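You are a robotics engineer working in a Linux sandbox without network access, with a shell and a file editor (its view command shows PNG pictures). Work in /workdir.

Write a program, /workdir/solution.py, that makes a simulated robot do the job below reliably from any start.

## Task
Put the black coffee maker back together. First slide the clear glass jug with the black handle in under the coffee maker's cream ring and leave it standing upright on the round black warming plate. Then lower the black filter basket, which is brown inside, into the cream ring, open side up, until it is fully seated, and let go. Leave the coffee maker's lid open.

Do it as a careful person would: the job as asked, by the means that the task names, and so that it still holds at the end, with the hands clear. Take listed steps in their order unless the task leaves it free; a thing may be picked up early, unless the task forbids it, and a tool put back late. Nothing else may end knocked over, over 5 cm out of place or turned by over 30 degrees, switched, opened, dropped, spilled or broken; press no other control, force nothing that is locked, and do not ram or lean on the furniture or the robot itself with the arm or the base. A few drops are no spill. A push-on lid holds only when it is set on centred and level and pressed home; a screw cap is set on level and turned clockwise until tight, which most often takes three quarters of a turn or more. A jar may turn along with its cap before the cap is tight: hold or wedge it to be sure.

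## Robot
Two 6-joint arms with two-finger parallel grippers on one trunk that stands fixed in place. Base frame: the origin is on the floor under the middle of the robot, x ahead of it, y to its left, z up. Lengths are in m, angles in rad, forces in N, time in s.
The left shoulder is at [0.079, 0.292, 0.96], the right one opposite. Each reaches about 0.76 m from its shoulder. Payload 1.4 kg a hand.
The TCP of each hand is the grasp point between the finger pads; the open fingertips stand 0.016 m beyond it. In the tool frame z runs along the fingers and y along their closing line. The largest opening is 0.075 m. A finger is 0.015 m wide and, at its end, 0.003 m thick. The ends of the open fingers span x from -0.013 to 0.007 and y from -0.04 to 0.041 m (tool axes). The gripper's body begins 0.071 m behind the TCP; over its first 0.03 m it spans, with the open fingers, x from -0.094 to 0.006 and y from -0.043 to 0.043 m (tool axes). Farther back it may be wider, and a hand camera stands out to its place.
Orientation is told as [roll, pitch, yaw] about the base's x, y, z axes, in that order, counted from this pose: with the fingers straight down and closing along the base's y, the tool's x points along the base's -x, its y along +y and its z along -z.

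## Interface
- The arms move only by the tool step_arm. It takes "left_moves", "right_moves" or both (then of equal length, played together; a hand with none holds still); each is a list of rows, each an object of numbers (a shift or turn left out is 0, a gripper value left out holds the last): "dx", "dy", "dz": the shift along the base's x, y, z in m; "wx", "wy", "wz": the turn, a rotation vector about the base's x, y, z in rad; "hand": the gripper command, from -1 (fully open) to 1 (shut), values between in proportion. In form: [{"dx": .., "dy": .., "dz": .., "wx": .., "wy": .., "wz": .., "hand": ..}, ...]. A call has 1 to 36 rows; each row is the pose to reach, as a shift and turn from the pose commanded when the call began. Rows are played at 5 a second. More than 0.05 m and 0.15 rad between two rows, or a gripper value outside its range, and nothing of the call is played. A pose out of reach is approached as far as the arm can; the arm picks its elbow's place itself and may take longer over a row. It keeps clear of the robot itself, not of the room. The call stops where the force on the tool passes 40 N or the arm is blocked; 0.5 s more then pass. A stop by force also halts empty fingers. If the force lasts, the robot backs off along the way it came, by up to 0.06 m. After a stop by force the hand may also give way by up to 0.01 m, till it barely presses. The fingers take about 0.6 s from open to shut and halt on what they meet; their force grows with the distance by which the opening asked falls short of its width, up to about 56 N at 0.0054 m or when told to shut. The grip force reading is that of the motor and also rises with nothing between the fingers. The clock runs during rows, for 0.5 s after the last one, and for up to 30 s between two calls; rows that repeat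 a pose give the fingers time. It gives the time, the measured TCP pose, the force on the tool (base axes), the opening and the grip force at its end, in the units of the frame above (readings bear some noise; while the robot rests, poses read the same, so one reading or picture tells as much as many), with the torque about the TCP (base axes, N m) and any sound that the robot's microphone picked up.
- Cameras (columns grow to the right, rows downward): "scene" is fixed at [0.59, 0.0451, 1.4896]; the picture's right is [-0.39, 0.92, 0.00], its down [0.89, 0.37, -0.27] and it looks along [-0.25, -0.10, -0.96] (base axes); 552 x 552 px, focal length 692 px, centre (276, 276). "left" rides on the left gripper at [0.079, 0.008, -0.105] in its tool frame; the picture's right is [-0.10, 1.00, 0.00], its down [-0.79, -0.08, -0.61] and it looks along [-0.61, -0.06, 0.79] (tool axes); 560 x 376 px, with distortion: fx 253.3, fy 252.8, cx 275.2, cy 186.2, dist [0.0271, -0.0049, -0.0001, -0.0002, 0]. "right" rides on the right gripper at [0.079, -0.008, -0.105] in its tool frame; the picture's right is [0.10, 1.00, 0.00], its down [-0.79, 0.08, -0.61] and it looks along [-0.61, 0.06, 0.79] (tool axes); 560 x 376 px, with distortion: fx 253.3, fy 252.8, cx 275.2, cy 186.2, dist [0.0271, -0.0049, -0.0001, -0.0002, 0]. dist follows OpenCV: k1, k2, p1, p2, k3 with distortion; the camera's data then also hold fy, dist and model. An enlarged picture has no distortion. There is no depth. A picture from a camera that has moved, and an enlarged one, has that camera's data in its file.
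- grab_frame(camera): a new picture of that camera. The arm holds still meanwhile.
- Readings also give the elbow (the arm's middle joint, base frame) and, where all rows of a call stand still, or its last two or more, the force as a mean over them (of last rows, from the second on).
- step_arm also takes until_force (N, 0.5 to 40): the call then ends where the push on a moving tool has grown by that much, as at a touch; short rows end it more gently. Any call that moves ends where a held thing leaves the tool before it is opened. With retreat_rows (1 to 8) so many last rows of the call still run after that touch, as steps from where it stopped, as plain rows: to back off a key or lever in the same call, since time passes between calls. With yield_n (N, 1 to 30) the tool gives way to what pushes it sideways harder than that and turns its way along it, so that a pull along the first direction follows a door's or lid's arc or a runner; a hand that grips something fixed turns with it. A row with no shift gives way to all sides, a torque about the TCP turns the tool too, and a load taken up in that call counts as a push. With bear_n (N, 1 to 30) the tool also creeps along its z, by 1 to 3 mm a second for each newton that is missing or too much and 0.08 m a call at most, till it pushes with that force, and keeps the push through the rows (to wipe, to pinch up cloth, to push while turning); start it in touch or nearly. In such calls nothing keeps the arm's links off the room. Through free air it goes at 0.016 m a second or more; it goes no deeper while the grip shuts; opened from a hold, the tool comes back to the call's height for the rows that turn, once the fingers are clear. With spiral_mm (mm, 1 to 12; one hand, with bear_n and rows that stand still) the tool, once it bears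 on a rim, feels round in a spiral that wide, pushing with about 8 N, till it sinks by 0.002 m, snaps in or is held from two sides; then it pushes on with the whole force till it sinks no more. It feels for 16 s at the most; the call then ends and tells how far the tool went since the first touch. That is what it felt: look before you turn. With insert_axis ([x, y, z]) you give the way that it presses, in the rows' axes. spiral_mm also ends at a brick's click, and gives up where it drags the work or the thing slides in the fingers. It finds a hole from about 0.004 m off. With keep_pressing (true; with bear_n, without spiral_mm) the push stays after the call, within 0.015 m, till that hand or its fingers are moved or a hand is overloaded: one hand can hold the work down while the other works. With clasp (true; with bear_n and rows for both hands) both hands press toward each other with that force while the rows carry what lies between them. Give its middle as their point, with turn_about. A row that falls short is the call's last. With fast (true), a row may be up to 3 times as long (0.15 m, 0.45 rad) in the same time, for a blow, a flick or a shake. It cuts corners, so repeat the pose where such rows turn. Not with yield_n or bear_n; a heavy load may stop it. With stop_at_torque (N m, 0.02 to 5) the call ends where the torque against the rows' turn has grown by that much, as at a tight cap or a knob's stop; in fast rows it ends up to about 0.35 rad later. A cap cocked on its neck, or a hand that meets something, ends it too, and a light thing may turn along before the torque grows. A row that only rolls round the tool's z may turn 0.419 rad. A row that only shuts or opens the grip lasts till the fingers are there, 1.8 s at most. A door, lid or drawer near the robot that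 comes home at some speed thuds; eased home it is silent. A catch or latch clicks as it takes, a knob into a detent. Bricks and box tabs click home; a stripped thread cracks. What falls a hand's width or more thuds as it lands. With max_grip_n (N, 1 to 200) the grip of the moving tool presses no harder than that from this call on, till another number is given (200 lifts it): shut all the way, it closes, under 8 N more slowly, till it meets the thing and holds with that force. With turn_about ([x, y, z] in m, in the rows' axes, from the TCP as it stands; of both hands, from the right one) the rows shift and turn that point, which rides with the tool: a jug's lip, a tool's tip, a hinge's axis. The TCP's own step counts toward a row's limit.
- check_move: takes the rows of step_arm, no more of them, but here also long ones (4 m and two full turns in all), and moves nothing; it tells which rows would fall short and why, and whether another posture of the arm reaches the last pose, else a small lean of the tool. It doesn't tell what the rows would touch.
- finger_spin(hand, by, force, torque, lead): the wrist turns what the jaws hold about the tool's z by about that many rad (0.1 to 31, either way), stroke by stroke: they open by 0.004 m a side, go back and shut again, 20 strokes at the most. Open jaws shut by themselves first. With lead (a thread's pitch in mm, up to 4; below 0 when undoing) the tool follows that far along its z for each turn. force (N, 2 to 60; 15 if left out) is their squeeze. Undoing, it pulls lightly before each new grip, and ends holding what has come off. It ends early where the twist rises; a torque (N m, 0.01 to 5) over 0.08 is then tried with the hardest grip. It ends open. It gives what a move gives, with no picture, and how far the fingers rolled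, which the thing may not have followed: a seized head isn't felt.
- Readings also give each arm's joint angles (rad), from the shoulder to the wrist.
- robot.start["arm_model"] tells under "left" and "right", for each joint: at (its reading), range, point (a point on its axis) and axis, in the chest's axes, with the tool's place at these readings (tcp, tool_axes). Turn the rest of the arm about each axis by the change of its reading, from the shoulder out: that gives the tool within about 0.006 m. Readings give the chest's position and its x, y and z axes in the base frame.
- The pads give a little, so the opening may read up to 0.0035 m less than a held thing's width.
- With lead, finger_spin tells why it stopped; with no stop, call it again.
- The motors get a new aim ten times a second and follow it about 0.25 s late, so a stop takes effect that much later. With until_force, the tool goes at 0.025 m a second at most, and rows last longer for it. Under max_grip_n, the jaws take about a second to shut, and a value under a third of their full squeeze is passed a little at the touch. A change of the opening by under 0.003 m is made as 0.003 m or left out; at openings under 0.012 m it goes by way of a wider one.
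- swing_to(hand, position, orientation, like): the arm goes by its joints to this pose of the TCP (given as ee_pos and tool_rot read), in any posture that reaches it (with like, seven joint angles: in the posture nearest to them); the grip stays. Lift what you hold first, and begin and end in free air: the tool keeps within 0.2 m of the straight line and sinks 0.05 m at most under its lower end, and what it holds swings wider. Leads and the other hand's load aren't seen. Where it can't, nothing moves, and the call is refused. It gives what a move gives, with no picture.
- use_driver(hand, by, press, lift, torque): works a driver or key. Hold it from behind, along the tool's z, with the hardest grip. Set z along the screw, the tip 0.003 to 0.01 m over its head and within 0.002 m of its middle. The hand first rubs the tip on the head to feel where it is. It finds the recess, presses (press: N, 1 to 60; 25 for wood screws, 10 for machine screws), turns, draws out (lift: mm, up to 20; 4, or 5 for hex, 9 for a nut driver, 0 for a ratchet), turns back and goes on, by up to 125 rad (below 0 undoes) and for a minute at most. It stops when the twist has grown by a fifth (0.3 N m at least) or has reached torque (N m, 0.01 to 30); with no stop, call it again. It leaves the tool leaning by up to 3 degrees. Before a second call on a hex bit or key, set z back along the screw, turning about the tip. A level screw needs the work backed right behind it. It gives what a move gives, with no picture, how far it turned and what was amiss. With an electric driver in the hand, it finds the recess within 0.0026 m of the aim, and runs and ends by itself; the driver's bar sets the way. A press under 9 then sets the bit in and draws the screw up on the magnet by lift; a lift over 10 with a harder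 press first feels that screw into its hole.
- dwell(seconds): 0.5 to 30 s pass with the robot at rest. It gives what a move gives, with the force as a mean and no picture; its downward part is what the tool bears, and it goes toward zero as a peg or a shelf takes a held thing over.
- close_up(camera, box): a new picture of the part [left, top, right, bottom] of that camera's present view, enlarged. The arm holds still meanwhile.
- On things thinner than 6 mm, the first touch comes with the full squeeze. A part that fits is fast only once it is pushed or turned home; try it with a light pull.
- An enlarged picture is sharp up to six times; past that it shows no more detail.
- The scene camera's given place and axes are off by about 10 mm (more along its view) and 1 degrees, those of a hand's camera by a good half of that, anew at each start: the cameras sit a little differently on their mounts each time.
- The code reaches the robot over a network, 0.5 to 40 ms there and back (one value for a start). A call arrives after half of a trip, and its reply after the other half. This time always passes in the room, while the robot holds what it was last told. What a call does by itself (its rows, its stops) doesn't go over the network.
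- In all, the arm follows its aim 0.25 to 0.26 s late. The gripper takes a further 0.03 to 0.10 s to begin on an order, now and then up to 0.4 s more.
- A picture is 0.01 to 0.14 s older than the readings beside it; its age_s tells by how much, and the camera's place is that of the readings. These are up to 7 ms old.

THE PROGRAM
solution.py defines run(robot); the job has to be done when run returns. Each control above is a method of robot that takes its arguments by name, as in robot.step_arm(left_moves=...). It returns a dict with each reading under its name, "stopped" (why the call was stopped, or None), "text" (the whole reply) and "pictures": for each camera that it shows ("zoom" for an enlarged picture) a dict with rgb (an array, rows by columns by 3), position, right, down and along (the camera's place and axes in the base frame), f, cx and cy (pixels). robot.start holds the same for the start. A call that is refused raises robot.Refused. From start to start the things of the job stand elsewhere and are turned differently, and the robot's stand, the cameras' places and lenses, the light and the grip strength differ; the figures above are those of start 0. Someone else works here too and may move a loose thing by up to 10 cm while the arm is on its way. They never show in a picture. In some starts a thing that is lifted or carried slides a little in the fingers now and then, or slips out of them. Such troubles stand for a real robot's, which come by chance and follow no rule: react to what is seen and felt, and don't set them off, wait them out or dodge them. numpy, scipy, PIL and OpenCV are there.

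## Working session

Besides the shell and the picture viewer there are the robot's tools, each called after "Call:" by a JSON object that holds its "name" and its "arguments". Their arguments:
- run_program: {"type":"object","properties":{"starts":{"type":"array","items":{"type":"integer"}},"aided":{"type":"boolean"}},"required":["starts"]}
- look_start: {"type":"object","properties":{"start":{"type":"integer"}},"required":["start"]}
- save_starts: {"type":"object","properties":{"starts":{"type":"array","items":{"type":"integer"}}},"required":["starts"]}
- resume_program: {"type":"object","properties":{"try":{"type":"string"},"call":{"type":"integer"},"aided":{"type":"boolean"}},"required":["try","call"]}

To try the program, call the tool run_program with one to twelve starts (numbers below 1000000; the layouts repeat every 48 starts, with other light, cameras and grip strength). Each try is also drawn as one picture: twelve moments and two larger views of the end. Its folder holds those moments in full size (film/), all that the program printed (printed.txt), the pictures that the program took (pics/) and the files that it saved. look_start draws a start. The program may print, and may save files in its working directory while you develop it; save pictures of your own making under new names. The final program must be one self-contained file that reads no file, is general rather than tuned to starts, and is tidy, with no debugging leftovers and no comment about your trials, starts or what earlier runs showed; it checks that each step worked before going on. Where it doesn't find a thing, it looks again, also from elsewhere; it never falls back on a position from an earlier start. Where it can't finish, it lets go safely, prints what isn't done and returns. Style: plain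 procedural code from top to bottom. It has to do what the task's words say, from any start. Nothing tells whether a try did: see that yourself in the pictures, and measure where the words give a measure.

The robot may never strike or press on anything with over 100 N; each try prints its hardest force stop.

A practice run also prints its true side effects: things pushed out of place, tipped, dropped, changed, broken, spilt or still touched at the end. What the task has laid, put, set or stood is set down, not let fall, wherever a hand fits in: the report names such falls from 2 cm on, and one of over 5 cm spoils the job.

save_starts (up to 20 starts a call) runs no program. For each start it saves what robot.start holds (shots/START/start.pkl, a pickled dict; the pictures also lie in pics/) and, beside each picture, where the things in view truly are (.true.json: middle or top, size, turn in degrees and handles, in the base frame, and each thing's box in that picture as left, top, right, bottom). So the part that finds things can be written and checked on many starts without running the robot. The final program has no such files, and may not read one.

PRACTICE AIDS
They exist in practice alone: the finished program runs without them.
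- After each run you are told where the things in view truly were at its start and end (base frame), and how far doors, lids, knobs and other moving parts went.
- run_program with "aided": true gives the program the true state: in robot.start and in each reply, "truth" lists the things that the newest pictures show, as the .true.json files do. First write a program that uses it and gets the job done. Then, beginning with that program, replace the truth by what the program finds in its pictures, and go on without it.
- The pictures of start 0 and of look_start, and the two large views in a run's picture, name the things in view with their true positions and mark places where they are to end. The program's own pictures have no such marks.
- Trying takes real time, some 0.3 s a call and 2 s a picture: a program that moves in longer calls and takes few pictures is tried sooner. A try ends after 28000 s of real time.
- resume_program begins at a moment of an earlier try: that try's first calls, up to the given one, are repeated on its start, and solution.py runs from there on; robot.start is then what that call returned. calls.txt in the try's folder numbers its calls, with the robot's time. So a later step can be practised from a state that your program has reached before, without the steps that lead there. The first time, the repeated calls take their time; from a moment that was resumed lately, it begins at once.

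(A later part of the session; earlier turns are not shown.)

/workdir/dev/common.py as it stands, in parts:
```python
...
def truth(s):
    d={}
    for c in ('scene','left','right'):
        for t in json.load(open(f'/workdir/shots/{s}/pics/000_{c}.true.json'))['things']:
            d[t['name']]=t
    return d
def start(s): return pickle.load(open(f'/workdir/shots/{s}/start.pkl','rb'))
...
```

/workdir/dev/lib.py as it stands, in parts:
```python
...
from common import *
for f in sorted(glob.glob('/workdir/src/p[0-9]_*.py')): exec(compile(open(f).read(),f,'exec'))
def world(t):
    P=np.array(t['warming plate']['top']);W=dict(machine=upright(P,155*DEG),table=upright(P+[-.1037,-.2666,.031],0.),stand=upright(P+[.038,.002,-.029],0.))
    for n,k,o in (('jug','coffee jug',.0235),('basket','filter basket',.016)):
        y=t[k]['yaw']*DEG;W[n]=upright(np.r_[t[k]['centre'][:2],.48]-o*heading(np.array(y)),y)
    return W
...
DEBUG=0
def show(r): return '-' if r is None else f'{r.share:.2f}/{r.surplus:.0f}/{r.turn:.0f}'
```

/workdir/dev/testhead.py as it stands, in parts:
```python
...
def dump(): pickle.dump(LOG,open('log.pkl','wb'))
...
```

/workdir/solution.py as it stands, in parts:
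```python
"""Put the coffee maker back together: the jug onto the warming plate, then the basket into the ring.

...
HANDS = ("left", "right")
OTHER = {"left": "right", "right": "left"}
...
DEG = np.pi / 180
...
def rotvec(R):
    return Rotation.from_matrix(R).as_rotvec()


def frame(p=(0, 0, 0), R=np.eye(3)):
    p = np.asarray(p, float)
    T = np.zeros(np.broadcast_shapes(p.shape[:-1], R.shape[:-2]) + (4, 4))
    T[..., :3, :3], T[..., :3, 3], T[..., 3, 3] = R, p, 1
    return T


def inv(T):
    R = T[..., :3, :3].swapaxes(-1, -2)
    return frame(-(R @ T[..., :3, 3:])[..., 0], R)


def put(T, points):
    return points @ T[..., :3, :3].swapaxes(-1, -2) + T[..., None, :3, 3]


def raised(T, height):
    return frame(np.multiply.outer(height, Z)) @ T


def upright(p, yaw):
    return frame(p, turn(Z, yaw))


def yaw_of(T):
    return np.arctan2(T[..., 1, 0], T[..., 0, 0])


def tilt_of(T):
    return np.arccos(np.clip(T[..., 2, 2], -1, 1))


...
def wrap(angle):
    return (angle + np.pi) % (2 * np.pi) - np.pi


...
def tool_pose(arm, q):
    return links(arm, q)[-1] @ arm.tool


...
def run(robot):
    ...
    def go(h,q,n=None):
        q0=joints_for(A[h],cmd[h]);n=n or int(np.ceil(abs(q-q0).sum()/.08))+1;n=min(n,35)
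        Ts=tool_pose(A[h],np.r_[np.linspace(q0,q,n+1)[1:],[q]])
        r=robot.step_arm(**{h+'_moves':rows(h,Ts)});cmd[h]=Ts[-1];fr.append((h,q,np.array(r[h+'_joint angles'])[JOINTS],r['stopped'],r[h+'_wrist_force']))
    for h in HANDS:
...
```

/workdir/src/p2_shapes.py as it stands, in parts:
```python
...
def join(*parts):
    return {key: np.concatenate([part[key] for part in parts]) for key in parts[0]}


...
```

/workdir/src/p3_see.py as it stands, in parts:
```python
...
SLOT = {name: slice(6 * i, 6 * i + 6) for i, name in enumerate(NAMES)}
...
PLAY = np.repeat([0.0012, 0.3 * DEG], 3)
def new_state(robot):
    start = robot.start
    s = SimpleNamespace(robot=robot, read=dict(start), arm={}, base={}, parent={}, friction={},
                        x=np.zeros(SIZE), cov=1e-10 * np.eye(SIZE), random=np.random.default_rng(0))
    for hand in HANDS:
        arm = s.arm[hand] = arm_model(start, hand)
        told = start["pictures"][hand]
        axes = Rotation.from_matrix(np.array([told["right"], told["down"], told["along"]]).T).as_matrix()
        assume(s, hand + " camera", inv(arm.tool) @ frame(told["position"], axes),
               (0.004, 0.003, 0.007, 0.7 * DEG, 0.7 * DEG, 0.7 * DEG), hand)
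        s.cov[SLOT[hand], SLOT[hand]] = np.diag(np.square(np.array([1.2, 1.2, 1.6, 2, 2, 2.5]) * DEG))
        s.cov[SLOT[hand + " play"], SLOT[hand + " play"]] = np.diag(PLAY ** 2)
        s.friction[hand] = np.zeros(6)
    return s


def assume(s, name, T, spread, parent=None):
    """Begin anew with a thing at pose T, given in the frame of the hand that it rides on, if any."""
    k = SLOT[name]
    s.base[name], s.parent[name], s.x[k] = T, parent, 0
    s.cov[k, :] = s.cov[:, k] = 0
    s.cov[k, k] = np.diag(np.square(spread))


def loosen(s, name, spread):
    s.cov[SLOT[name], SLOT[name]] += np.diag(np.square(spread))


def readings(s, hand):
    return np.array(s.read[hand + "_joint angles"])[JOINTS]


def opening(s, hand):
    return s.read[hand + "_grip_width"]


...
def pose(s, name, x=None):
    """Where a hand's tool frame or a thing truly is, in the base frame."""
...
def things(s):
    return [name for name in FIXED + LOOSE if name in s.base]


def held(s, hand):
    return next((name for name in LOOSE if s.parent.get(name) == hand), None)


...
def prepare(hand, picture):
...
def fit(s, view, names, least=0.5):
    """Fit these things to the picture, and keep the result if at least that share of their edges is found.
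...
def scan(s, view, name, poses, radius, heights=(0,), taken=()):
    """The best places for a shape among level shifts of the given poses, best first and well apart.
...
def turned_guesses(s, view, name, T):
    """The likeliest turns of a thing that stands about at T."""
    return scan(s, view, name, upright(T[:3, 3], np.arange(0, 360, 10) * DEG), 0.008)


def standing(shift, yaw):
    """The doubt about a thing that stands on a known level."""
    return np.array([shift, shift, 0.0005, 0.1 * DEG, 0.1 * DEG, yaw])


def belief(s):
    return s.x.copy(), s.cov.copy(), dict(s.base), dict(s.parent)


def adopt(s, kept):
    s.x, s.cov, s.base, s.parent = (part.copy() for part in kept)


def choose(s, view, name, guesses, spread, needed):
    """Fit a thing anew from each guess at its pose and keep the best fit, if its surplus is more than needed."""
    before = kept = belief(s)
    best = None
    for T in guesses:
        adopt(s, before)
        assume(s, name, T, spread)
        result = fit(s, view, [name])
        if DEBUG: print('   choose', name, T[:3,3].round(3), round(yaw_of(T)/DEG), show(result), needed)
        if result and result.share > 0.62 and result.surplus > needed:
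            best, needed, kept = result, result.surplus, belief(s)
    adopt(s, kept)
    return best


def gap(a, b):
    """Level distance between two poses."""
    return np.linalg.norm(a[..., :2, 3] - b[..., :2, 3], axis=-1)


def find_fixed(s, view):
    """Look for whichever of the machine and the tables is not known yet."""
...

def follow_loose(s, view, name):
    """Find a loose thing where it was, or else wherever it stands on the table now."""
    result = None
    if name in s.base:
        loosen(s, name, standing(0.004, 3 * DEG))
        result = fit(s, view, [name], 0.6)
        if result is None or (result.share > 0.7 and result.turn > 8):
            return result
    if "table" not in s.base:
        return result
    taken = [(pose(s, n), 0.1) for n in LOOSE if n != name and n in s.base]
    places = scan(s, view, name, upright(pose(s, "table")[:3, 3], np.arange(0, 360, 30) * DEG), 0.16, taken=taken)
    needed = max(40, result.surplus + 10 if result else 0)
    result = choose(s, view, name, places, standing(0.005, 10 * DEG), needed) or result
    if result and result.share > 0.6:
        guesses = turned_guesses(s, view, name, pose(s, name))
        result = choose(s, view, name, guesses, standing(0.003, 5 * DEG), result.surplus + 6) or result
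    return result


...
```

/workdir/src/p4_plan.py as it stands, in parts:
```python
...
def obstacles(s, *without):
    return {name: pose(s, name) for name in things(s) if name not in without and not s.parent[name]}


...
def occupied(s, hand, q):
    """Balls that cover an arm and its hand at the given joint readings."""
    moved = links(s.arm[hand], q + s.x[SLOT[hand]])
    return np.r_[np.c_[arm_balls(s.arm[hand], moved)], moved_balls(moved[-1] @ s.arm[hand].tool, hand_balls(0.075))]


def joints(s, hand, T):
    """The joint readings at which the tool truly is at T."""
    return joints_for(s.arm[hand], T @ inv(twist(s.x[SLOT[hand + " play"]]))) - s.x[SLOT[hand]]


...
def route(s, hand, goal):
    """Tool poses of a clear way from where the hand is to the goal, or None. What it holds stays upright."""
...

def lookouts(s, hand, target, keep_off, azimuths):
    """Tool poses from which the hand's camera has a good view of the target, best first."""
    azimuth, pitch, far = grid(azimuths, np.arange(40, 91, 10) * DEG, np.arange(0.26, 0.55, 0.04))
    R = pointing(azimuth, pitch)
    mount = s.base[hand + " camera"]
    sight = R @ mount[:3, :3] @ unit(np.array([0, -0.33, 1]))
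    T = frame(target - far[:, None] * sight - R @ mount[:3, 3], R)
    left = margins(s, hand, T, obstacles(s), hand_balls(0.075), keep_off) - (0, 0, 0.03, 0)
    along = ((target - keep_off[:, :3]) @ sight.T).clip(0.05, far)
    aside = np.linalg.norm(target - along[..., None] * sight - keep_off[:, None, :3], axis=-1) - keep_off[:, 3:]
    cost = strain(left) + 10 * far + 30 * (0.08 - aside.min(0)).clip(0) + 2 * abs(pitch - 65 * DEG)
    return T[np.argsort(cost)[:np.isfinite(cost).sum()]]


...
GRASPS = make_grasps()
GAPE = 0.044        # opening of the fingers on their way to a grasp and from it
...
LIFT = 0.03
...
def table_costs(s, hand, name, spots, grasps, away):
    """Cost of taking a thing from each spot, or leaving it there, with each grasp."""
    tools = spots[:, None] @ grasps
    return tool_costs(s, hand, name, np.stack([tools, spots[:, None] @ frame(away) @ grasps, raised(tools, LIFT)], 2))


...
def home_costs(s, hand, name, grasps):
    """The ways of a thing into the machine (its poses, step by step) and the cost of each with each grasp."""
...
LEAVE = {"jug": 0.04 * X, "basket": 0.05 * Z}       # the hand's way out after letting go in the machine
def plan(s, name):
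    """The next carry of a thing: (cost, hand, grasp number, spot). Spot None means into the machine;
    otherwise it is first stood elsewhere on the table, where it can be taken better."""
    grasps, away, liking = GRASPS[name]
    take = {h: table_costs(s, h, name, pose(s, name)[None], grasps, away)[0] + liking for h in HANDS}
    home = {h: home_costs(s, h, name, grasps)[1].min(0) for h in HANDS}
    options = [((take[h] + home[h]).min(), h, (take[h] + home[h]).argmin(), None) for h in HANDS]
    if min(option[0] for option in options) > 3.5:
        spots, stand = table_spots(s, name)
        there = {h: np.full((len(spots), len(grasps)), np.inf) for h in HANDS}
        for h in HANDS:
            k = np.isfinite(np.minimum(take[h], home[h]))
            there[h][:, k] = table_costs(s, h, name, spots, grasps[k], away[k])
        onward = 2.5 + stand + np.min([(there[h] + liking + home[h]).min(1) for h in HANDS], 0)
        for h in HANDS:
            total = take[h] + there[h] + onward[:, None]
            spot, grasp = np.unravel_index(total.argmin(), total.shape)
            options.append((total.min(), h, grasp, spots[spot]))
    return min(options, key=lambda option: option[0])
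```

```bash
cd /workdir; df -h . | tail -1; du -sh runs; python - <<'E'
s=open('src/p3_see.py').read()
a=s.index('def follow_loose(')
s=s[:a]+'''def check_turn(s, view, name, result):
    """Try other turns of a thing whose jutting parts are not where they were thought to be."""
    before = belief(s)
    guesses = turned_guesses(s, view, name, pose(s, name))
    other = choose(s, view, name, guesses, standing(0.004, 5 * DEG), result.surplus + 6)
    if other and other.turn > min(10, s.turn_seen.get(name, 0)):
        return other
    adopt(s, before)
    return result


def follow_held(s, view, name):
    """See how a thing sits in the fingers."""
    loosen(s, name, np.repeat([0.0015, 1.2 * DEG], 3))
    result = fit(s, view, [name], 0.62)
    if result and result.share < 0.7:
        before = belief(s)
        loosen(s, name, np.repeat([0.008, 8 * DEG], 3))
        wider = fit(s, view, [name], 0.62)
        if wider and wider.share > max(0.62, result.share + 0.05):
            return wider
        adopt(s, before)
    return result


def follow_loose(s, view, name):
    """Find a loose thing where it was, or else wherever it stands on the table now."""
    result = None
    if name in s.base:
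        loosen(s, name, standing(0.004, 3 * DEG))
        result = fit(s, view, [name], 0.6)
        if result is None:
            return None
    if "table" in s.base and (result is None or result.share < 0.68):
        taken = [(pose(s, n), 0.1) for n in obstacles(s, name) if n in LOOSE]
        middle = upright(pose(s, "table")[:3, 3], np.arange(0, 360, 30) * DEG)
        places = scan(s, view, name, middle, 0.16, taken=taken)
        places = [T for T in places if result is None or result.share < 0.6 or gap(T, pose(s, name)) > 0.012]
        found = choose(s, view, name, places, standing(0.005, 10 * DEG), max(40, result.surplus + 25 if result else 0))
        if found:
            result, s.turn_seen[name] = found, 0
    if result and result.share > 0.6 and result.turn < 8:
        result = check_turn(s, view, name, result)
    if result and result.share > 0.6:
        s.turn_seen[name] = max(s.turn_seen.get(name, 0), result.turn)
    return result


def follow_fixed(s, view):
    """Refine the arm's errors and the places of the machine and the tables."""
    known = [name for name in things(s) if name in FIXED]
    loosen(s, view.hand, np.full(6, 0.08 * DEG))
    if "machine" in known:
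        loosen(s, "machine", standing(0.0002, 0.5 * DEG))
    result = fit(s, view, known, 0.58) if known else None
    if result and result.share < 0.58:
        before = belief(s)
        loosen(s, view.hand, np.full(6, 1.2 * DEG))
        result = fit(s, view, known, 0.62)
        if not result or result.share < 0.62:
            adopt(s, before)
    if result and result.share > 0.58 and result.turn < 0:
        machine = fit(s, view, ["machine"], 2)
        if machine and machine.turn < 0:
            check_turn(s, view, "machine", machine)
    if result:
        s.turn_seen["machine"] = max(s.turn_seen.get("machine", 0), result.turn)
    return result


def digest(s, hand, picture):
    """Bring what is known up to date with a picture. Returns the share of each loose thing's edges that
    was found in it (None: out of view)."""
    view = prepare(hand, picture)
    if DEBUG: record(s, hand, picture)
    fit(s, view, [hand], 0.6)
    fixed = follow_fixed(s, view)
    if not {"machine", "table", "stand"} <= set(s.base):
        find_fixed(s, view)
    shares = {}
    for name in LOOSE:
        result = (follow_held if s.parent.get(name) else follow_loose)(s, view, name)
        shares[name] = result and result.share
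        if DEBUG: s.shown[name] = result
    if DEBUG: report(s, view, fixed)
    return shares
'''
s=s.replace("friction={},\n","friction={}, turn_seen={},\n                        setbacks={},\n")
s=s.replace("        if DEBUG: print('   choose'","        if DEBUG > 1: print('   choose'")
open('src/p3_see.py','w').write(s)
s=open('src/p4_plan.py').read()
s=s.replace('''    take = {h: table_costs(s, h, name, pose(s, name)[None], grasps, away)[0] + liking for h in HANDS}''','''    take = {h: table_costs(s, h, name, pose(s, name)[None], grasps, away)[0] + liking
            + [s.setbacks.get((name, h, k), 0) for k in range(len(grasps))] for h in HANDS}''')
s=s.replace("def lookouts(s, hand, target, keep_off, azimuths):","def lookouts(s, hand, target, keep_off, azimuths=np.arange(-90, 91, 15) * DEG):")
open('src/p4_plan.py','w').write(s)
E
cat > src/p5_move.py <<'E'


# ---------------------------------------------------------------- moving and looking

FRICTION = np.array([0.003, 0.009, 0.0055, 0.0055, 0.0045, 0.004])      # how far each joint trails its command
SHUT = 1.0


class Setback(Exception):
    """A step did not go as planned; the job goes on from what is seen next."""


def finger_order(width):
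    return 1 - 2 * width / 0.075


def apart(a, b):
    """Distance and angle between two poses."""
    return np.linalg.norm(a[:3, 3] - b[:3, 3]), np.linalg.norm(rotvec(a[:3, :3].T @ b[:3, :3]))


def step(s, hand, rows, **options):
    """One call of step_arm, after which the readings and the doubt about the arm's play are renewed."""
    before = readings(s, hand)
    reply = s.robot.step_arm(**{hand + "_moves": rows}, **options)
    s.read.update(reply)
    k, kept = SLOT[hand + " play"], np.exp(-np.linalg.norm(readings(s, hand) - before) / 0.8)
    s.x[k] *= kept
    s.cov[k, :] *= kept
    s.cov[:, k] *= kept
    loosen(s, hand + " play", PLAY * np.sqrt(1 - kept ** 2))
    if reply["stopped"]:
        s.friction[hand] = np.zeros(6)
        raise Setback(reply["stopped"])


def glide(s, hand, poses, pace=0.012, width=None):
    """Move the tool through true poses, at most `pace` metres a row, making up for the joints' friction."""
    arm = s.arm[hand]
    way = np.r_[[readings(s, hand)], joints(s, hand, np.array(poses))].clip(*arm.range.T)
    tools = tool_pose(arm, way)
    spans = np.array([apart(a, b) for a, b in zip(tools, tools[1:])]) / (pace, min(3.5 * pace, 0.08))
    passed = np.r_[0, np.cumsum(spans.max(1) + 1e-6)]
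    t = np.linspace(0, 1, int(1.3 * passed[-1]) + 2)[1:]
    path = np.stack([np.interp(passed[-1] * (t - 0.04 * np.sin(2 * np.pi * t)), passed, q) for q in way.T], 1)
    for part in np.array_split(path, 1 + len(path) // 34):
        last, lead, rows = readings(s, hand), s.friction[hand], []
        origin = tool_pose(arm, last + lead)
        for q in [*part, part[-1]]:
            last, lead = q, np.clip(lead + 4 * (q - last), -FRICTION, FRICTION)
            T = tool_pose(arm, q + lead)
            shift = np.r_[T[:3, 3] - origin[:3, 3], rotvec(T[:3, :3] @ origin[:3, :3].T)]
            rows.append(dict(zip(("dx", "dy", "dz", "wx", "wy", "wz"), shift.tolist())))
        if width is not None:
            rows[0]["hand"] = finger_order(width)
        step(s, hand, rows)
        s.friction[hand] = np.clip(last + lead - readings(s, hand), -FRICTION, FRICTION)
        short, askew = apart(tool_pose(arm, last), tool_pose(arm, readings(s, hand)))
        if DEBUG: moved(s, hand, last, len(rows))
        if short > 0.04 or askew > 0.2:
            raise Setback(f"the {hand} arm fell {short:.3f} m short")


def settle(s, hand, T, within=0.002, tries=4):
    """Bring the tool to a pose close by, correcting until the readings say that it is there."""
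    for _ in range(tries):
        short, askew = apart(pose(s, hand), T)
        if short < within and askew < 6 * within:
            break
        glide(s, hand, [T])


def fingers(s, hand, order):
    step(s, hand, [{"hand": order}] * 4)


def look(s, hand):
    return digest(s, hand, s.robot.grab_frame(camera=hand)["pictures"][hand])


def way_to(s, hand, T):
    way = route(s, hand, T)
    if way is None:
        raise Setback(f"no clear way for the {hand} arm")
    return way[1:]


def look_from(s, hand, poses):
    """Go to the first of these poses to which there is a clear way, and look."""
    for T in poses[:4]:
        way = route(s, hand, T)
        if way is not None:
            glide(s, hand, way[1:], 0.03, 0.075)
            break
    return look(s, hand)


def look_around(s, hand, target, attempt=0):
    """Look at a point from high up; each attempt does so from another side."""
    inward = 1 if hand == "right" else -1
    azimuths = inward * (np.array([-15, 0, 15]) + (30, 65, 0, 45)[attempt % 4]) * DEG
    poses = lookouts(s, hand, target, occupied(s, OTHER[hand], readings(s, OTHER[hand])), azimuths)
    return look_from(s, hand, poses[poses[:, 2, 3] > 0.72])


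def survey(s):
    """Find the machine, the tables, the basket and the jug."""
    for hand in HANDS:
        digest(s, hand, s.robot.start["pictures"][hand])
    for attempt in range(4):
        for hand, name in (("right", "table"), ("left", "machine")):
            name = next((n for n in (name, "machine", "ring") if n in s.base), None)
            ahead = np.array([0.5, 0.12 if hand == "left" else -0.12, 0.48])
            target = (pose(s, name)[:3, 3] + ahead) / 2 if name else ahead
            look_around(s, hand, target + 0.07 * Z, attempt)
        if len(things(s)) == 5 and min(s.turn_seen.get(name, 0) for name in ROUND) > 6:
            break
    return [name for name in ("machine", "table", "stand", *LOOSE) if name not in s.base]


# ---------------------------------------------------------------- the steps of the job

def stand_by(s, hand, target, tools):
    """Bring the idle hand to where it sees the target and is out of the way of the other's tool poses."""
    worker = OTHER[hand]
    q = joints(s, worker, np.array(tools))
    q = np.r_[[readings(s, worker)], q, (q[1:] + q[:-1]) / 2]
    look_from(s, hand, lookouts(s, hand, target, np.concatenate([occupied(s, worker, each) for each in q])))


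def look_for_change(s, hand, name, needed=True):
    """Look, and raise a setback unless the loose things still stand where they were and the named one is seen."""
    were = {n: pose(s, n) for n in obstacles(s) if n in LOOSE}
    share = look(s, hand)[name]
    for n, was in were.items():
        shift, angle = apart(was, pose(s, n))
        if shift > 0.018 or angle > 15 * DEG:
            raise Setback(f"the {n} is not where it was")
    if (share or 0) < 0.55 and (needed or share is not None):
        raise Setback(f"the {name} is not seen where it was")


def check_hold(s, hand, name):
    if opening(s, hand) < 0.0015:
        raise Setback(f"the {name} is not in the fingers")


def take(s, hand, name, number):
    """Grasp a thing and lift it a little."""
    grasp, away = GRASPS[name][0][number], frame(GRASPS[name][1][number])
    way = way_to(s, hand, pose(s, name) @ away @ grasp)
    far = np.nonzero(np.linalg.norm(way[:, :3, 3] - way[-1, :3, 3], axis=1) > 0.06)[0]
    if len(far) > 1:
        glide(s, hand, way[:far[-1] + 1], 0.03, GAPE)
        look_for_change(s, hand, name, False)
        way = way_to(s, hand, pose(s, name) @ away @ grasp)
    glide(s, hand, way, 0.02, GAPE)
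    look_for_change(s, hand, name)
    settle(s, hand, pose(s, name) @ away @ grasp, 0.004)
    s.way_out = (hand, pose(s, hand))
    glide(s, hand, [pose(s, name) @ grasp])
    look_for_change(s, hand, name)
    settle(s, hand, pose(s, name) @ grasp)
    fingers(s, hand, SHUT)
    check_hold(s, hand, name)
    stood, s.way_out = pose(s, name), None
    assume(s, name, inv(pose(s, hand)) @ stood, np.repeat([0.003, 3 * DEG], 3), hand)
    settle(s, hand, raised(pose(s, hand), LIFT), 0.005, 3)
    look_at_load(s, hand, name)


def look_at_load(s, hand, name, both=True):
    check_hold(s, hand, name)
    shares = [look(s, h)[name] or 0 for h in ((OTHER[hand], hand) if both else (hand,))]
    if max(shares) < 0.5:
        raise Setback(f"the {name} is not seen in the fingers")


def tool_for(s, hand, name, T):
    """The tool pose that puts the held thing at T."""
    return T @ inv(pose(s, name)) @ pose(s, hand)


def let_go(s, hand, name, T, away):
    """Set the held thing down at T, open the fingers and draw them away."""
    settle(s, hand, tool_for(s, hand, name, raised(T, 0.008)), 0.003, 3)
    settle(s, hand, tool_for(s, hand, name, raised(T, -0.002)), 0.002, 2)
    check_hold(s, hand, name)
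    here = pose(s, name)
    fingers(s, hand, finger_order(GAPE))
    assume(s, name, upright((*here[:2, 3], T[2, 3]), yaw_of(here)), standing(0.004, 4 * DEG))
    out = frame(T[:3, :3] @ away) @ pose(s, hand)
    glide(s, hand, [out])
    settle(s, hand, out, 0.006, 1)


def restand(s, hand, name, number, spot):
    """Stand the held thing at another spot on the table."""
    glide(s, hand, way_to(s, hand, tool_for(s, hand, name, raised(spot, LIFT))), 0.02)
    look_at_load(s, hand, name)
    settle(s, hand, tool_for(s, hand, name, raised(spot, LIFT)), 0.004, 2)
    let_go(s, hand, name, spot, GRASPS[name][1][number])
    look(s, hand)


def best_way_home(s, hand, name, grasp):
    ways, cost = home_costs(s, hand, name, grasp[None])
    if not np.isfinite(cost.min()):
        raise Setback(f"the {name} cannot be put in as it is held")
    return inv(pose(s, "machine")) @ ways[cost.argmin()]


def put_in(s, hand, name):
    """Carry the held thing to the machine and put it in its place."""
    steps = best_way_home(s, hand, name, inv(pose(s, name)) @ pose(s, hand))
    glide(s, hand, way_to(s, hand, tool_for(s, hand, name, pose(s, "machine") @ raised(steps[0], 0.006))), 0.02)
    if name == "basket":
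        steps = np.array([steps[0], raised(steps[-1], 0.025), steps[-1]])
    for k, T in enumerate(steps[:-1]):
        if k:
            glide(s, hand, [tool_for(s, hand, name, pose(s, "machine") @ T)])
        look_at_load(s, hand, name, k in (0, len(steps) - 2))
        settle(s, hand, tool_for(s, hand, name, pose(s, "machine") @ T))
    let_go(s, hand, name, pose(s, "machine") @ steps[-1], LEAVE[name])


def in_place(s, name):
    T = inv(pose(s, "machine")) @ pose(s, name)
    return (not s.parent[name] and np.hypot(*T[:2, 3]) < 0.008 and abs(T[2, 3] - SEAT[name]) < 0.004
            and tilt_of(T) < 4 * DEG)


def carry(s, name):
    """Carry a thing one stage further: to a better spot on the table, or into the machine."""
    cost, hand, number, spot = plan(s, name)
    if DEBUG: planned(s, name, cost, hand, number, spot)
    if not np.isfinite(cost):
        raise Setback(f"there is no way to take the {name}")
    s.setbacks[name, hand, number] = s.setbacks.get((name, hand, number), 0) + 0.3
    grasp = GRASPS[name][0][number]
    ends = [spot] if spot is not None else pose(s, "machine") @ best_way_home(s, hand, name, grasp)[[0, -1]]
    stops = [T @ grasp for T in (pose(s, name), raised(pose(s, name), 0.1), raised(ends[0], 0.05), *ends)]
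    stand_by(s, OTHER[hand], ends[-1][:3, 3] + 0.06 * Z, stops)
    take(s, hand, name, number)
    if spot is None:
        put_in(s, hand, name)
        for h in (hand, OTHER[hand]):
            look(s, h)
    else:
        restand(s, hand, name, number, spot)


def run(robot):
    s = new_state(robot)
    if DEBUG: begin(s)
    missing = survey(s)
    if missing:
        print("Not done: could not find the", ", ".join(missing))
        return
    for name in ("jug", "basket"):
        for _ in range(4):
            if in_place(s, name):
                break
            try:
                carry(s, name)
            except Setback as why:
                print("Setback:", why)
                if any(s.parent[n] for n in LOOSE):
                    return
    print([in_place(s, name) for name in LOOSE])
E
cat > dev/debug.py <<'E'


# ---- development hooks
import pickle, time, copy
DEBUG = 1
REC = []; MOVES = []; TRUTH = {}
def show(r): return '-' if r is None else f'{r.share:.2f}/{r.surplus:.0f}/{r.turn:.0f}'
class Spy:
    def __init__(me, robot): me.r = robot; me.start = robot.start; me.n = 0; me.note(robot.start)
    def note(me, out):
        for t in out.get('truth') or []: TRUTH[t['name']] = t
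    def __getattr__(me, k):
        f = getattr(me.r, k)
        if k == 'Refused': return f
        def g(**kw):
            out = f(**kw); me.n += 1; me.note(out)
            if out.get('stopped'): print('   STOPPED', out['stopped'])
            if out.get('sound') or 'sound' in out.get('text', ''): print('   SOUND', [l for l in out['text'].split('\n') if 'sound' in l])
            return out
        return g
def begin(s):
    s.robot = Spy(s.robot); s.shown = {}; s.t0 = time.time()
def record(s, hand, picture):
    p = dict(picture); p['rgb'] = cv2.imencode('.png', p['rgb'])[1]
    st = {k: copy.deepcopy(v) for k, v in vars(s).items() if k not in ('robot', 'read')}
    st['read'] = {k: v for k, v in s.read.items() if k not in ('pictures', 'text', 'truth')}
    REC.append(dict(hand=hand, picture=p, state=st, truth=dict(TRUTH)))
def errors(s, truth):
    out = ''
    if 'warming plate' in truth and 'machine' in s.base:
        P = np.array(truth['warming plate']['top']); M = pose(s, 'machine'); off = M[:3, 3] - P
        out += f' M{(off*1e3).round().astype(int)[:2]}{wrap(yaw_of(M)-155*DEG)/DEG:.0f}'
        for n, k, c in (('jug', 'coffee jug', (.0235, 0, .0675)), ('basket', 'filter basket', (.016, 0, .046))):
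            if k in truth and n in s.base:
                t = truth[k]; T = pose(s, n); e = put(T, np.array([c]))[0] - t['centre']
                out += f' {n[0].upper()}{"h" if s.parent[n] else ""}{(e*1e3).round().astype(int)}{wrap(yaw_of(T)-t["yaw"]*DEG)/DEG:.0f} t{tilt_of(T)/DEG:.0f}/{t["tilt"]}'
    return ' '.join(out.split())
def report(s, view, fixed):
    print(f'L{len(REC)-1} c{getattr(s.robot,"n",0)} {view.hand[0]} F{show(fixed)} b{show(s.shown["basket"])} j{show(s.shown["jug"])}', errors(s, TRUTH), flush=True)
def moved(s, hand, q, n):
    a = tool_pose(s.arm[hand], q); b = tool_pose(s.arm[hand], readings(s, hand))
    MOVES.append((hand, q, readings(s, hand), n, held(s, hand)))
    print(f'  m {hand[0]}{n}', ((b-a)[:3, 3]*1e3).round().astype(int), f'{apart(a,b)[1]/DEG:.1f}', 'F', np.round(s.read[hand+'_wrist_force']).astype(int), 'w', opening(s, hand))
def planned(s, name, cost, hand, number, spot):
    T = GRASPS[name][0][number]
    print(f'PLAN {name} {cost:.1f} {hand} #{number} az{np.degrees(np.arctan2(T[1,3],T[0,3])):.0f} p{np.degrees(np.arcsin(-T[2,2])):.0f}', 'home' if spot is None else f'{spot[:2,3].round(3)} {yaw_of(spot)/DEG:.0f}')
job = run
def run(robot):
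    t = time.time(); c = time.process_time()
    try: job(robot)
    finally:
        pickle.dump((REC, MOVES), open('log.pkl', 'wb'))
        print(f'real {time.time()-t:.0f} cpu {time.process_time()-c:.0f}')
        print('\n'*3 + ' '*1500)
E
cat > dev/build.py <<'E'
import glob,sys,re
s=''.join(open(f).read() for f in sorted(glob.glob('/workdir/src/p[0-9]_*.py')))
if 'final' in sys.argv: s=re.sub(r'(?m)^ *if DEBUG.*\n','',s)
else: s+=open('/workdir/dev/debug.py').read()
open('/workdir/solution.py','w').write(s);compile(s,'solution.py','exec');print(s.count('\n'),'lines')
E
python dev/build.py
```

```text
/dev/vda        252G  1.7G   80G   2% /
105M	runs
1254 lines
```

Call:
{"name": "run_program", "arguments": {"starts": [0], "aided": true}}

```text
start 0: the program ran to its end; ended at 87 s after 51 calls; force stops 0; side effects: coffee jug is still touched; picture: runs/010_start0/film.png
truly, at the start (base frame, m): coffee jug middle [0.421, -0.201, 0.547], turned -135.0 degrees; warming plate top [0.556, 0.168, 0.449], turned -115.0 degrees; filter basket middle [0.5, -0.035, 0.526], turned 143.0 degrees; basket holder top [0.556, 0.168, 0.603], turned -115.0 degrees; coffee maker switch middle [0.478, 0.204, 0.639], turned to 0.0 degrees (shut 0.0, open 50.0); radiator valve middle [0.584, -0.357, 0.668], turned to 0.0 degrees (shut 0.0, open 250.0); coffee maker lid middle [0.713, 0.094, 0.819], turned to 100.0 degrees (shut 0.0, open 100.0); high side table middle [0.453, -0.099, 0.239], turned -135.0 degrees
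truly, at the end (base frame, m): coffee jug middle [0.44, -0.158, 0.571], turned 123.0 degrees; warming plate top [0.556, 0.168, 0.449], turned -115.0 degrees; filter basket middle [0.5, -0.035, 0.526], turned 142.0 degrees; basket holder top [0.556, 0.168, 0.603], turned -115.0 degrees; high side table middle [0.453, -0.099, 0.239], turned -135.0 degrees; coffee maker lid middle [0.713, 0.094, 0.819], turned to 100.0 degrees (shut 0.0, open 100.0); coffee maker switch middle [0.478, 0.204, 0.639], turned to 0.0 degrees (shut 0.0, open 50.0); coffee maker middle [0.592, 0.151, 0.561], turned -115.0 degrees; low side table middle [0.594, 0.17, 0.209], turned -135.0 degrees
truly, parts that move: coffee maker switch turns from 0 (shut) to 50 (open) degrees: 0 at the start, 0 to 0 on the way, 0 at the end; radiator valve turns from 0 (shut) to 250 (open) degrees: 0 at the start, 0 to 0 on the way, 0 at the end; coffee maker lid turns from 0 (shut) to 100 (open) degrees: 100 at the start, 100 to 100 on the way, 100 at the end
98/40 b0.88/65/15 j- M[ 2 -6]-1 J[ 0 -6 1]0 t0/0 B[ 0 -4 0]0 t0/0
  m l10 [2 0 0] 0.4 F [0 2 3] w 0.044
L14 c37 l F0.78/32/0 b0.95/157/0 j0.88/204/29 M[ 3 -7]-1 J[ 1 -9 1]0 t0/0 B[ 0 -6 1]0 t0/0
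  m l6 [ 3 -1  1] 0.6 F [-1  3  2] w 0.044
L15 c39 l F- b0.96/92/0 j0.77/89/16 M[ 3 -7]-1 J[-1 -8 1]-1 t0/0 B[-1 -6 1]0 t0/0
  m l2 [-1 -2  0] 0.5 F [ 0 -1 -2] w 0.044
  m l8 [ 0 -1 -1] 0.4 F [-1  1  4] w 0.044
L16 c42 l F0.54/9/0 b0.82/31/0 j0.77/91/29 M[ 3 -7]-1 J[ 3 -11 2]-1 t0/0 B[ 0 -5 0]-0 t0/0
  m l2 [ 2 -1  1] 0.4 F [-1  1  4] w 0.044
  m l2 [ 1 -2  1] 0.4 F [ 0 -1  0] w 0.044
  m l2 [ 0  1 -1] 0.2 F [ 0 -1 -1] w 0.044
  m l5 [-12  12 -20] 3.6 F [ 0 -1 -6] w 0.0144
  m l4 [ -7  10 -15] 3.6 F [ 0  0 -5] w 0.0144
  m l4 [ 1  0 -3] 0.8 F [-1  0 -4] w 0.0144
L17 c50 r F0.85/401/53 b0.86/62/13 j- M[ 3 -7]-1 Jh[ 5 -13 4]-2 t1/1 B[ 0 -3 0]0 t0/0
L18 c51 l F0.58/14/0 b0.83/36/0 j0.73/81/1 M[ 3 -7]-1 Jh[ 6 -12 3]-0 t1/1 B[-1 -4 1]0 t0/0
Setback: no clear way for the left arm
real 141 cpu 22
```

```bash
cd /workdir && ls && wc -l src/*.py dev/*.py && cat src/p1_frames.py
```

```text
dev
pics
runs
shots
solution.py
src
start0
view
  142 src/p1_frames.py
  144 src/p2_shapes.py
  420 src/p3_see.py
  224 src/p4_plan.py
  270 src/p5_move.py
   53 dev/ba.py
   26 dev/ba2.py
    5 dev/build.py
   21 dev/common.py
   54 dev/debug.py
   26 dev/err.py
   59 dev/fing.py
   59 dev/fit1.py
   88 dev/geo.py
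   38 dev/kin.py
   21 dev/lib.py
   33 dev/mot.py
   21 dev/rect.py
   26 dev/shapes.py
   81 dev/testhead.py
 1811 total
"""Put the coffee maker back together: the jug onto the warming plate, then the basket into the ring.

Shape models of the things are fitted to the edges in the hand cameras' pictures. One Kalman filter
keeps the things' poses together with the errors of the joint readings and the cameras' mounts.
Grasps and ways are chosen for reach and clearance, and each step is checked in a new picture.
"""
from types import SimpleNamespace

import cv2
import numpy as np
from scipy.spatial.transform import Rotation

HANDS = ("left", "right")
OTHER = {"left": "right", "right": "left"}
X, Y, Z = np.eye(3)
DEG = np.pi / 180


# ---------------------------------------------------------------- frames (all take stacks as well)

def unit(v):
    return v / (np.linalg.norm(v, axis=-1, keepdims=True) + 1e-12)


def turn(axis, angle=1.0):
    """Rotation matrix for the rotation vector axis * angle."""
    v = np.asarray(axis, float) * np.asarray(angle, float)[..., None]
    a = np.linalg.norm(v, axis=-1)[..., None, None]
    k = np.cross(np.eye(3), unit(v)[..., None, :])
    return np.eye(3) + np.sin(a) * k + (1 - np.cos(a)) * k @ k


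def rotvec(R):
    return Rotation.from_matrix(R).as_rotvec()


def frame(p=(0, 0, 0), R=np.eye(3)):
    p = np.asarray(p, float)
    T = np.zeros(np.broadcast_shapes(p.shape[:-1], R.shape[:-2]) + (4, 4))
    T[..., :3, :3], T[..., :3, 3], T[..., 3, 3] = R, p, 1
    return T


def inv(T):
    R = T[..., :3, :3].swapaxes(-1, -2)
    return frame(-(R @ T[..., :3, 3:])[..., 0], R)


def put(T, points):
    return points @ T[..., :3, :3].swapaxes(-1, -2) + T[..., None, :3, 3]


def raised(T, height):
    return frame(np.multiply.outer(height, Z)) @ T


def upright(p, yaw):
    return frame(p, turn(Z, yaw))


def yaw_of(T):
    return np.arctan2(T[..., 1, 0], T[..., 0, 0])


def tilt_of(T):
    return np.arccos(np.clip(T[..., 2, 2], -1, 1))


def heading(yaw):
    return np.stack([np.cos(yaw), np.sin(yaw), 0 * yaw], -1)


def wrap(angle):
    return (angle + np.pi) % (2 * np.pi) - np.pi


def pointing(yaw, pitch):
    """Tool axes for fingers that point towards yaw and down by pitch, closing level."""
    return turn(Z, yaw) @ turn(Y, np.asarray(pitch) + np.pi / 2)


def grid(*axes):
    return [a.ravel() for a in np.meshgrid(*axes, indexing="ij")]


# ---------------------------------------------------------------- arm kinematics

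JOINTS = [0, 1, 3, 4, 5, 6]


def arm_model(start, hand):
    told = start["arm_model"][hand]
    chest = frame(start["chest position"], np.array(start["chest axes"]).T)
    point = put(chest, np.array(told["point"])[JOINTS])
    axis = unit(np.array(told["axis"])[JOINTS] @ chest[:3, :3].T)
    tool = chest @ frame(told["tcp"], Rotation.from_matrix(np.array(told["tool_axes"]).T).as_matrix())
    across = np.cross(axis[5], np.cross(axis[4], axis[5]))
    wrist = point[4] + axis[4] * ((point[5] - point[4]) @ across) / (axis[4] @ across)
    return SimpleNamespace(at=np.array(told["at"])[JOINTS], range=np.array(told["range"])[JOINTS],
                           point=point, axis=axis, tool=tool, wrist=wrist)


def links(arm, q):
    """How each link has moved from the model's posture, from the shoulder out."""
    moved = [np.eye(4)]
    for i in range(6):
        R = turn(arm.axis[i], q[..., i] - arm.at[i])
        moved.append(moved[-1] @ frame(arm.point[i] - R @ arm.point[i], R))
    return moved[1:]


def tool_pose(arm, q):
    return links(arm, q)[-1] @ arm.tool


def angle_about(axis, a, b):
    return np.arctan2(np.cross(a, b) @ axis, (a * b).sum(-1) - (a @ axis) * (b @ axis))


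def joints_for(arm, T):
    """Joint angles for a tool pose, elbow up. Out of reach, the elbow comes out straight."""
    base, shoulder, elbow, cuff = arm.point[:4]
    swivel, bend, _, _, wag, roll = arm.axis
    motion = T @ inv(arm.tool)
    wrist = put(motion, arm.wrist[None])[..., 0, :]
    first = angle_about(swivel, arm.wrist - base, wrist - base)
    back = turn(swivel, -first)
    wrist = base + (back @ (wrist - base)[..., None])[..., 0]
    R = back @ motion[..., :3, :3]
    side = bend @ np.cross(wag, roll)
    fifth = (np.arcsin(np.clip((R @ roll) @ bend, -1, 1)) - np.arcsin(roll @ bend)) * np.sign(side)
    pitch = angle_about(bend, turn(wag, fifth) @ roll, R @ roll)
    sixth = angle_about(roll, wag, ((turn(bend, pitch) @ turn(wag, fifth)).swapaxes(-1, -2) @ R) @ wag)
    span = wrist - turn(bend, pitch) @ (arm.wrist - cuff) - shoulder
    upper, fore = elbow - shoulder, cuff - elbow
    cosine = ((span ** 2).sum(-1) - upper @ upper - fore @ fore) / (2 * np.sqrt((upper @ upper) * (fore @ fore)))
    bent = angle_about(bend, upper, fore)
    third = np.arccos(np.clip(cosine, -1, 1)) * np.sign(bent) - bent
    second = angle_about(bend, upper + turn(bend, third) @ fore, span)
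    q = arm.at + np.stack([first, second, third, pitch - second - third, fifth, sixth], -1)
    middle = arm.range.mean(1)
    return middle + wrap(q - middle)
```

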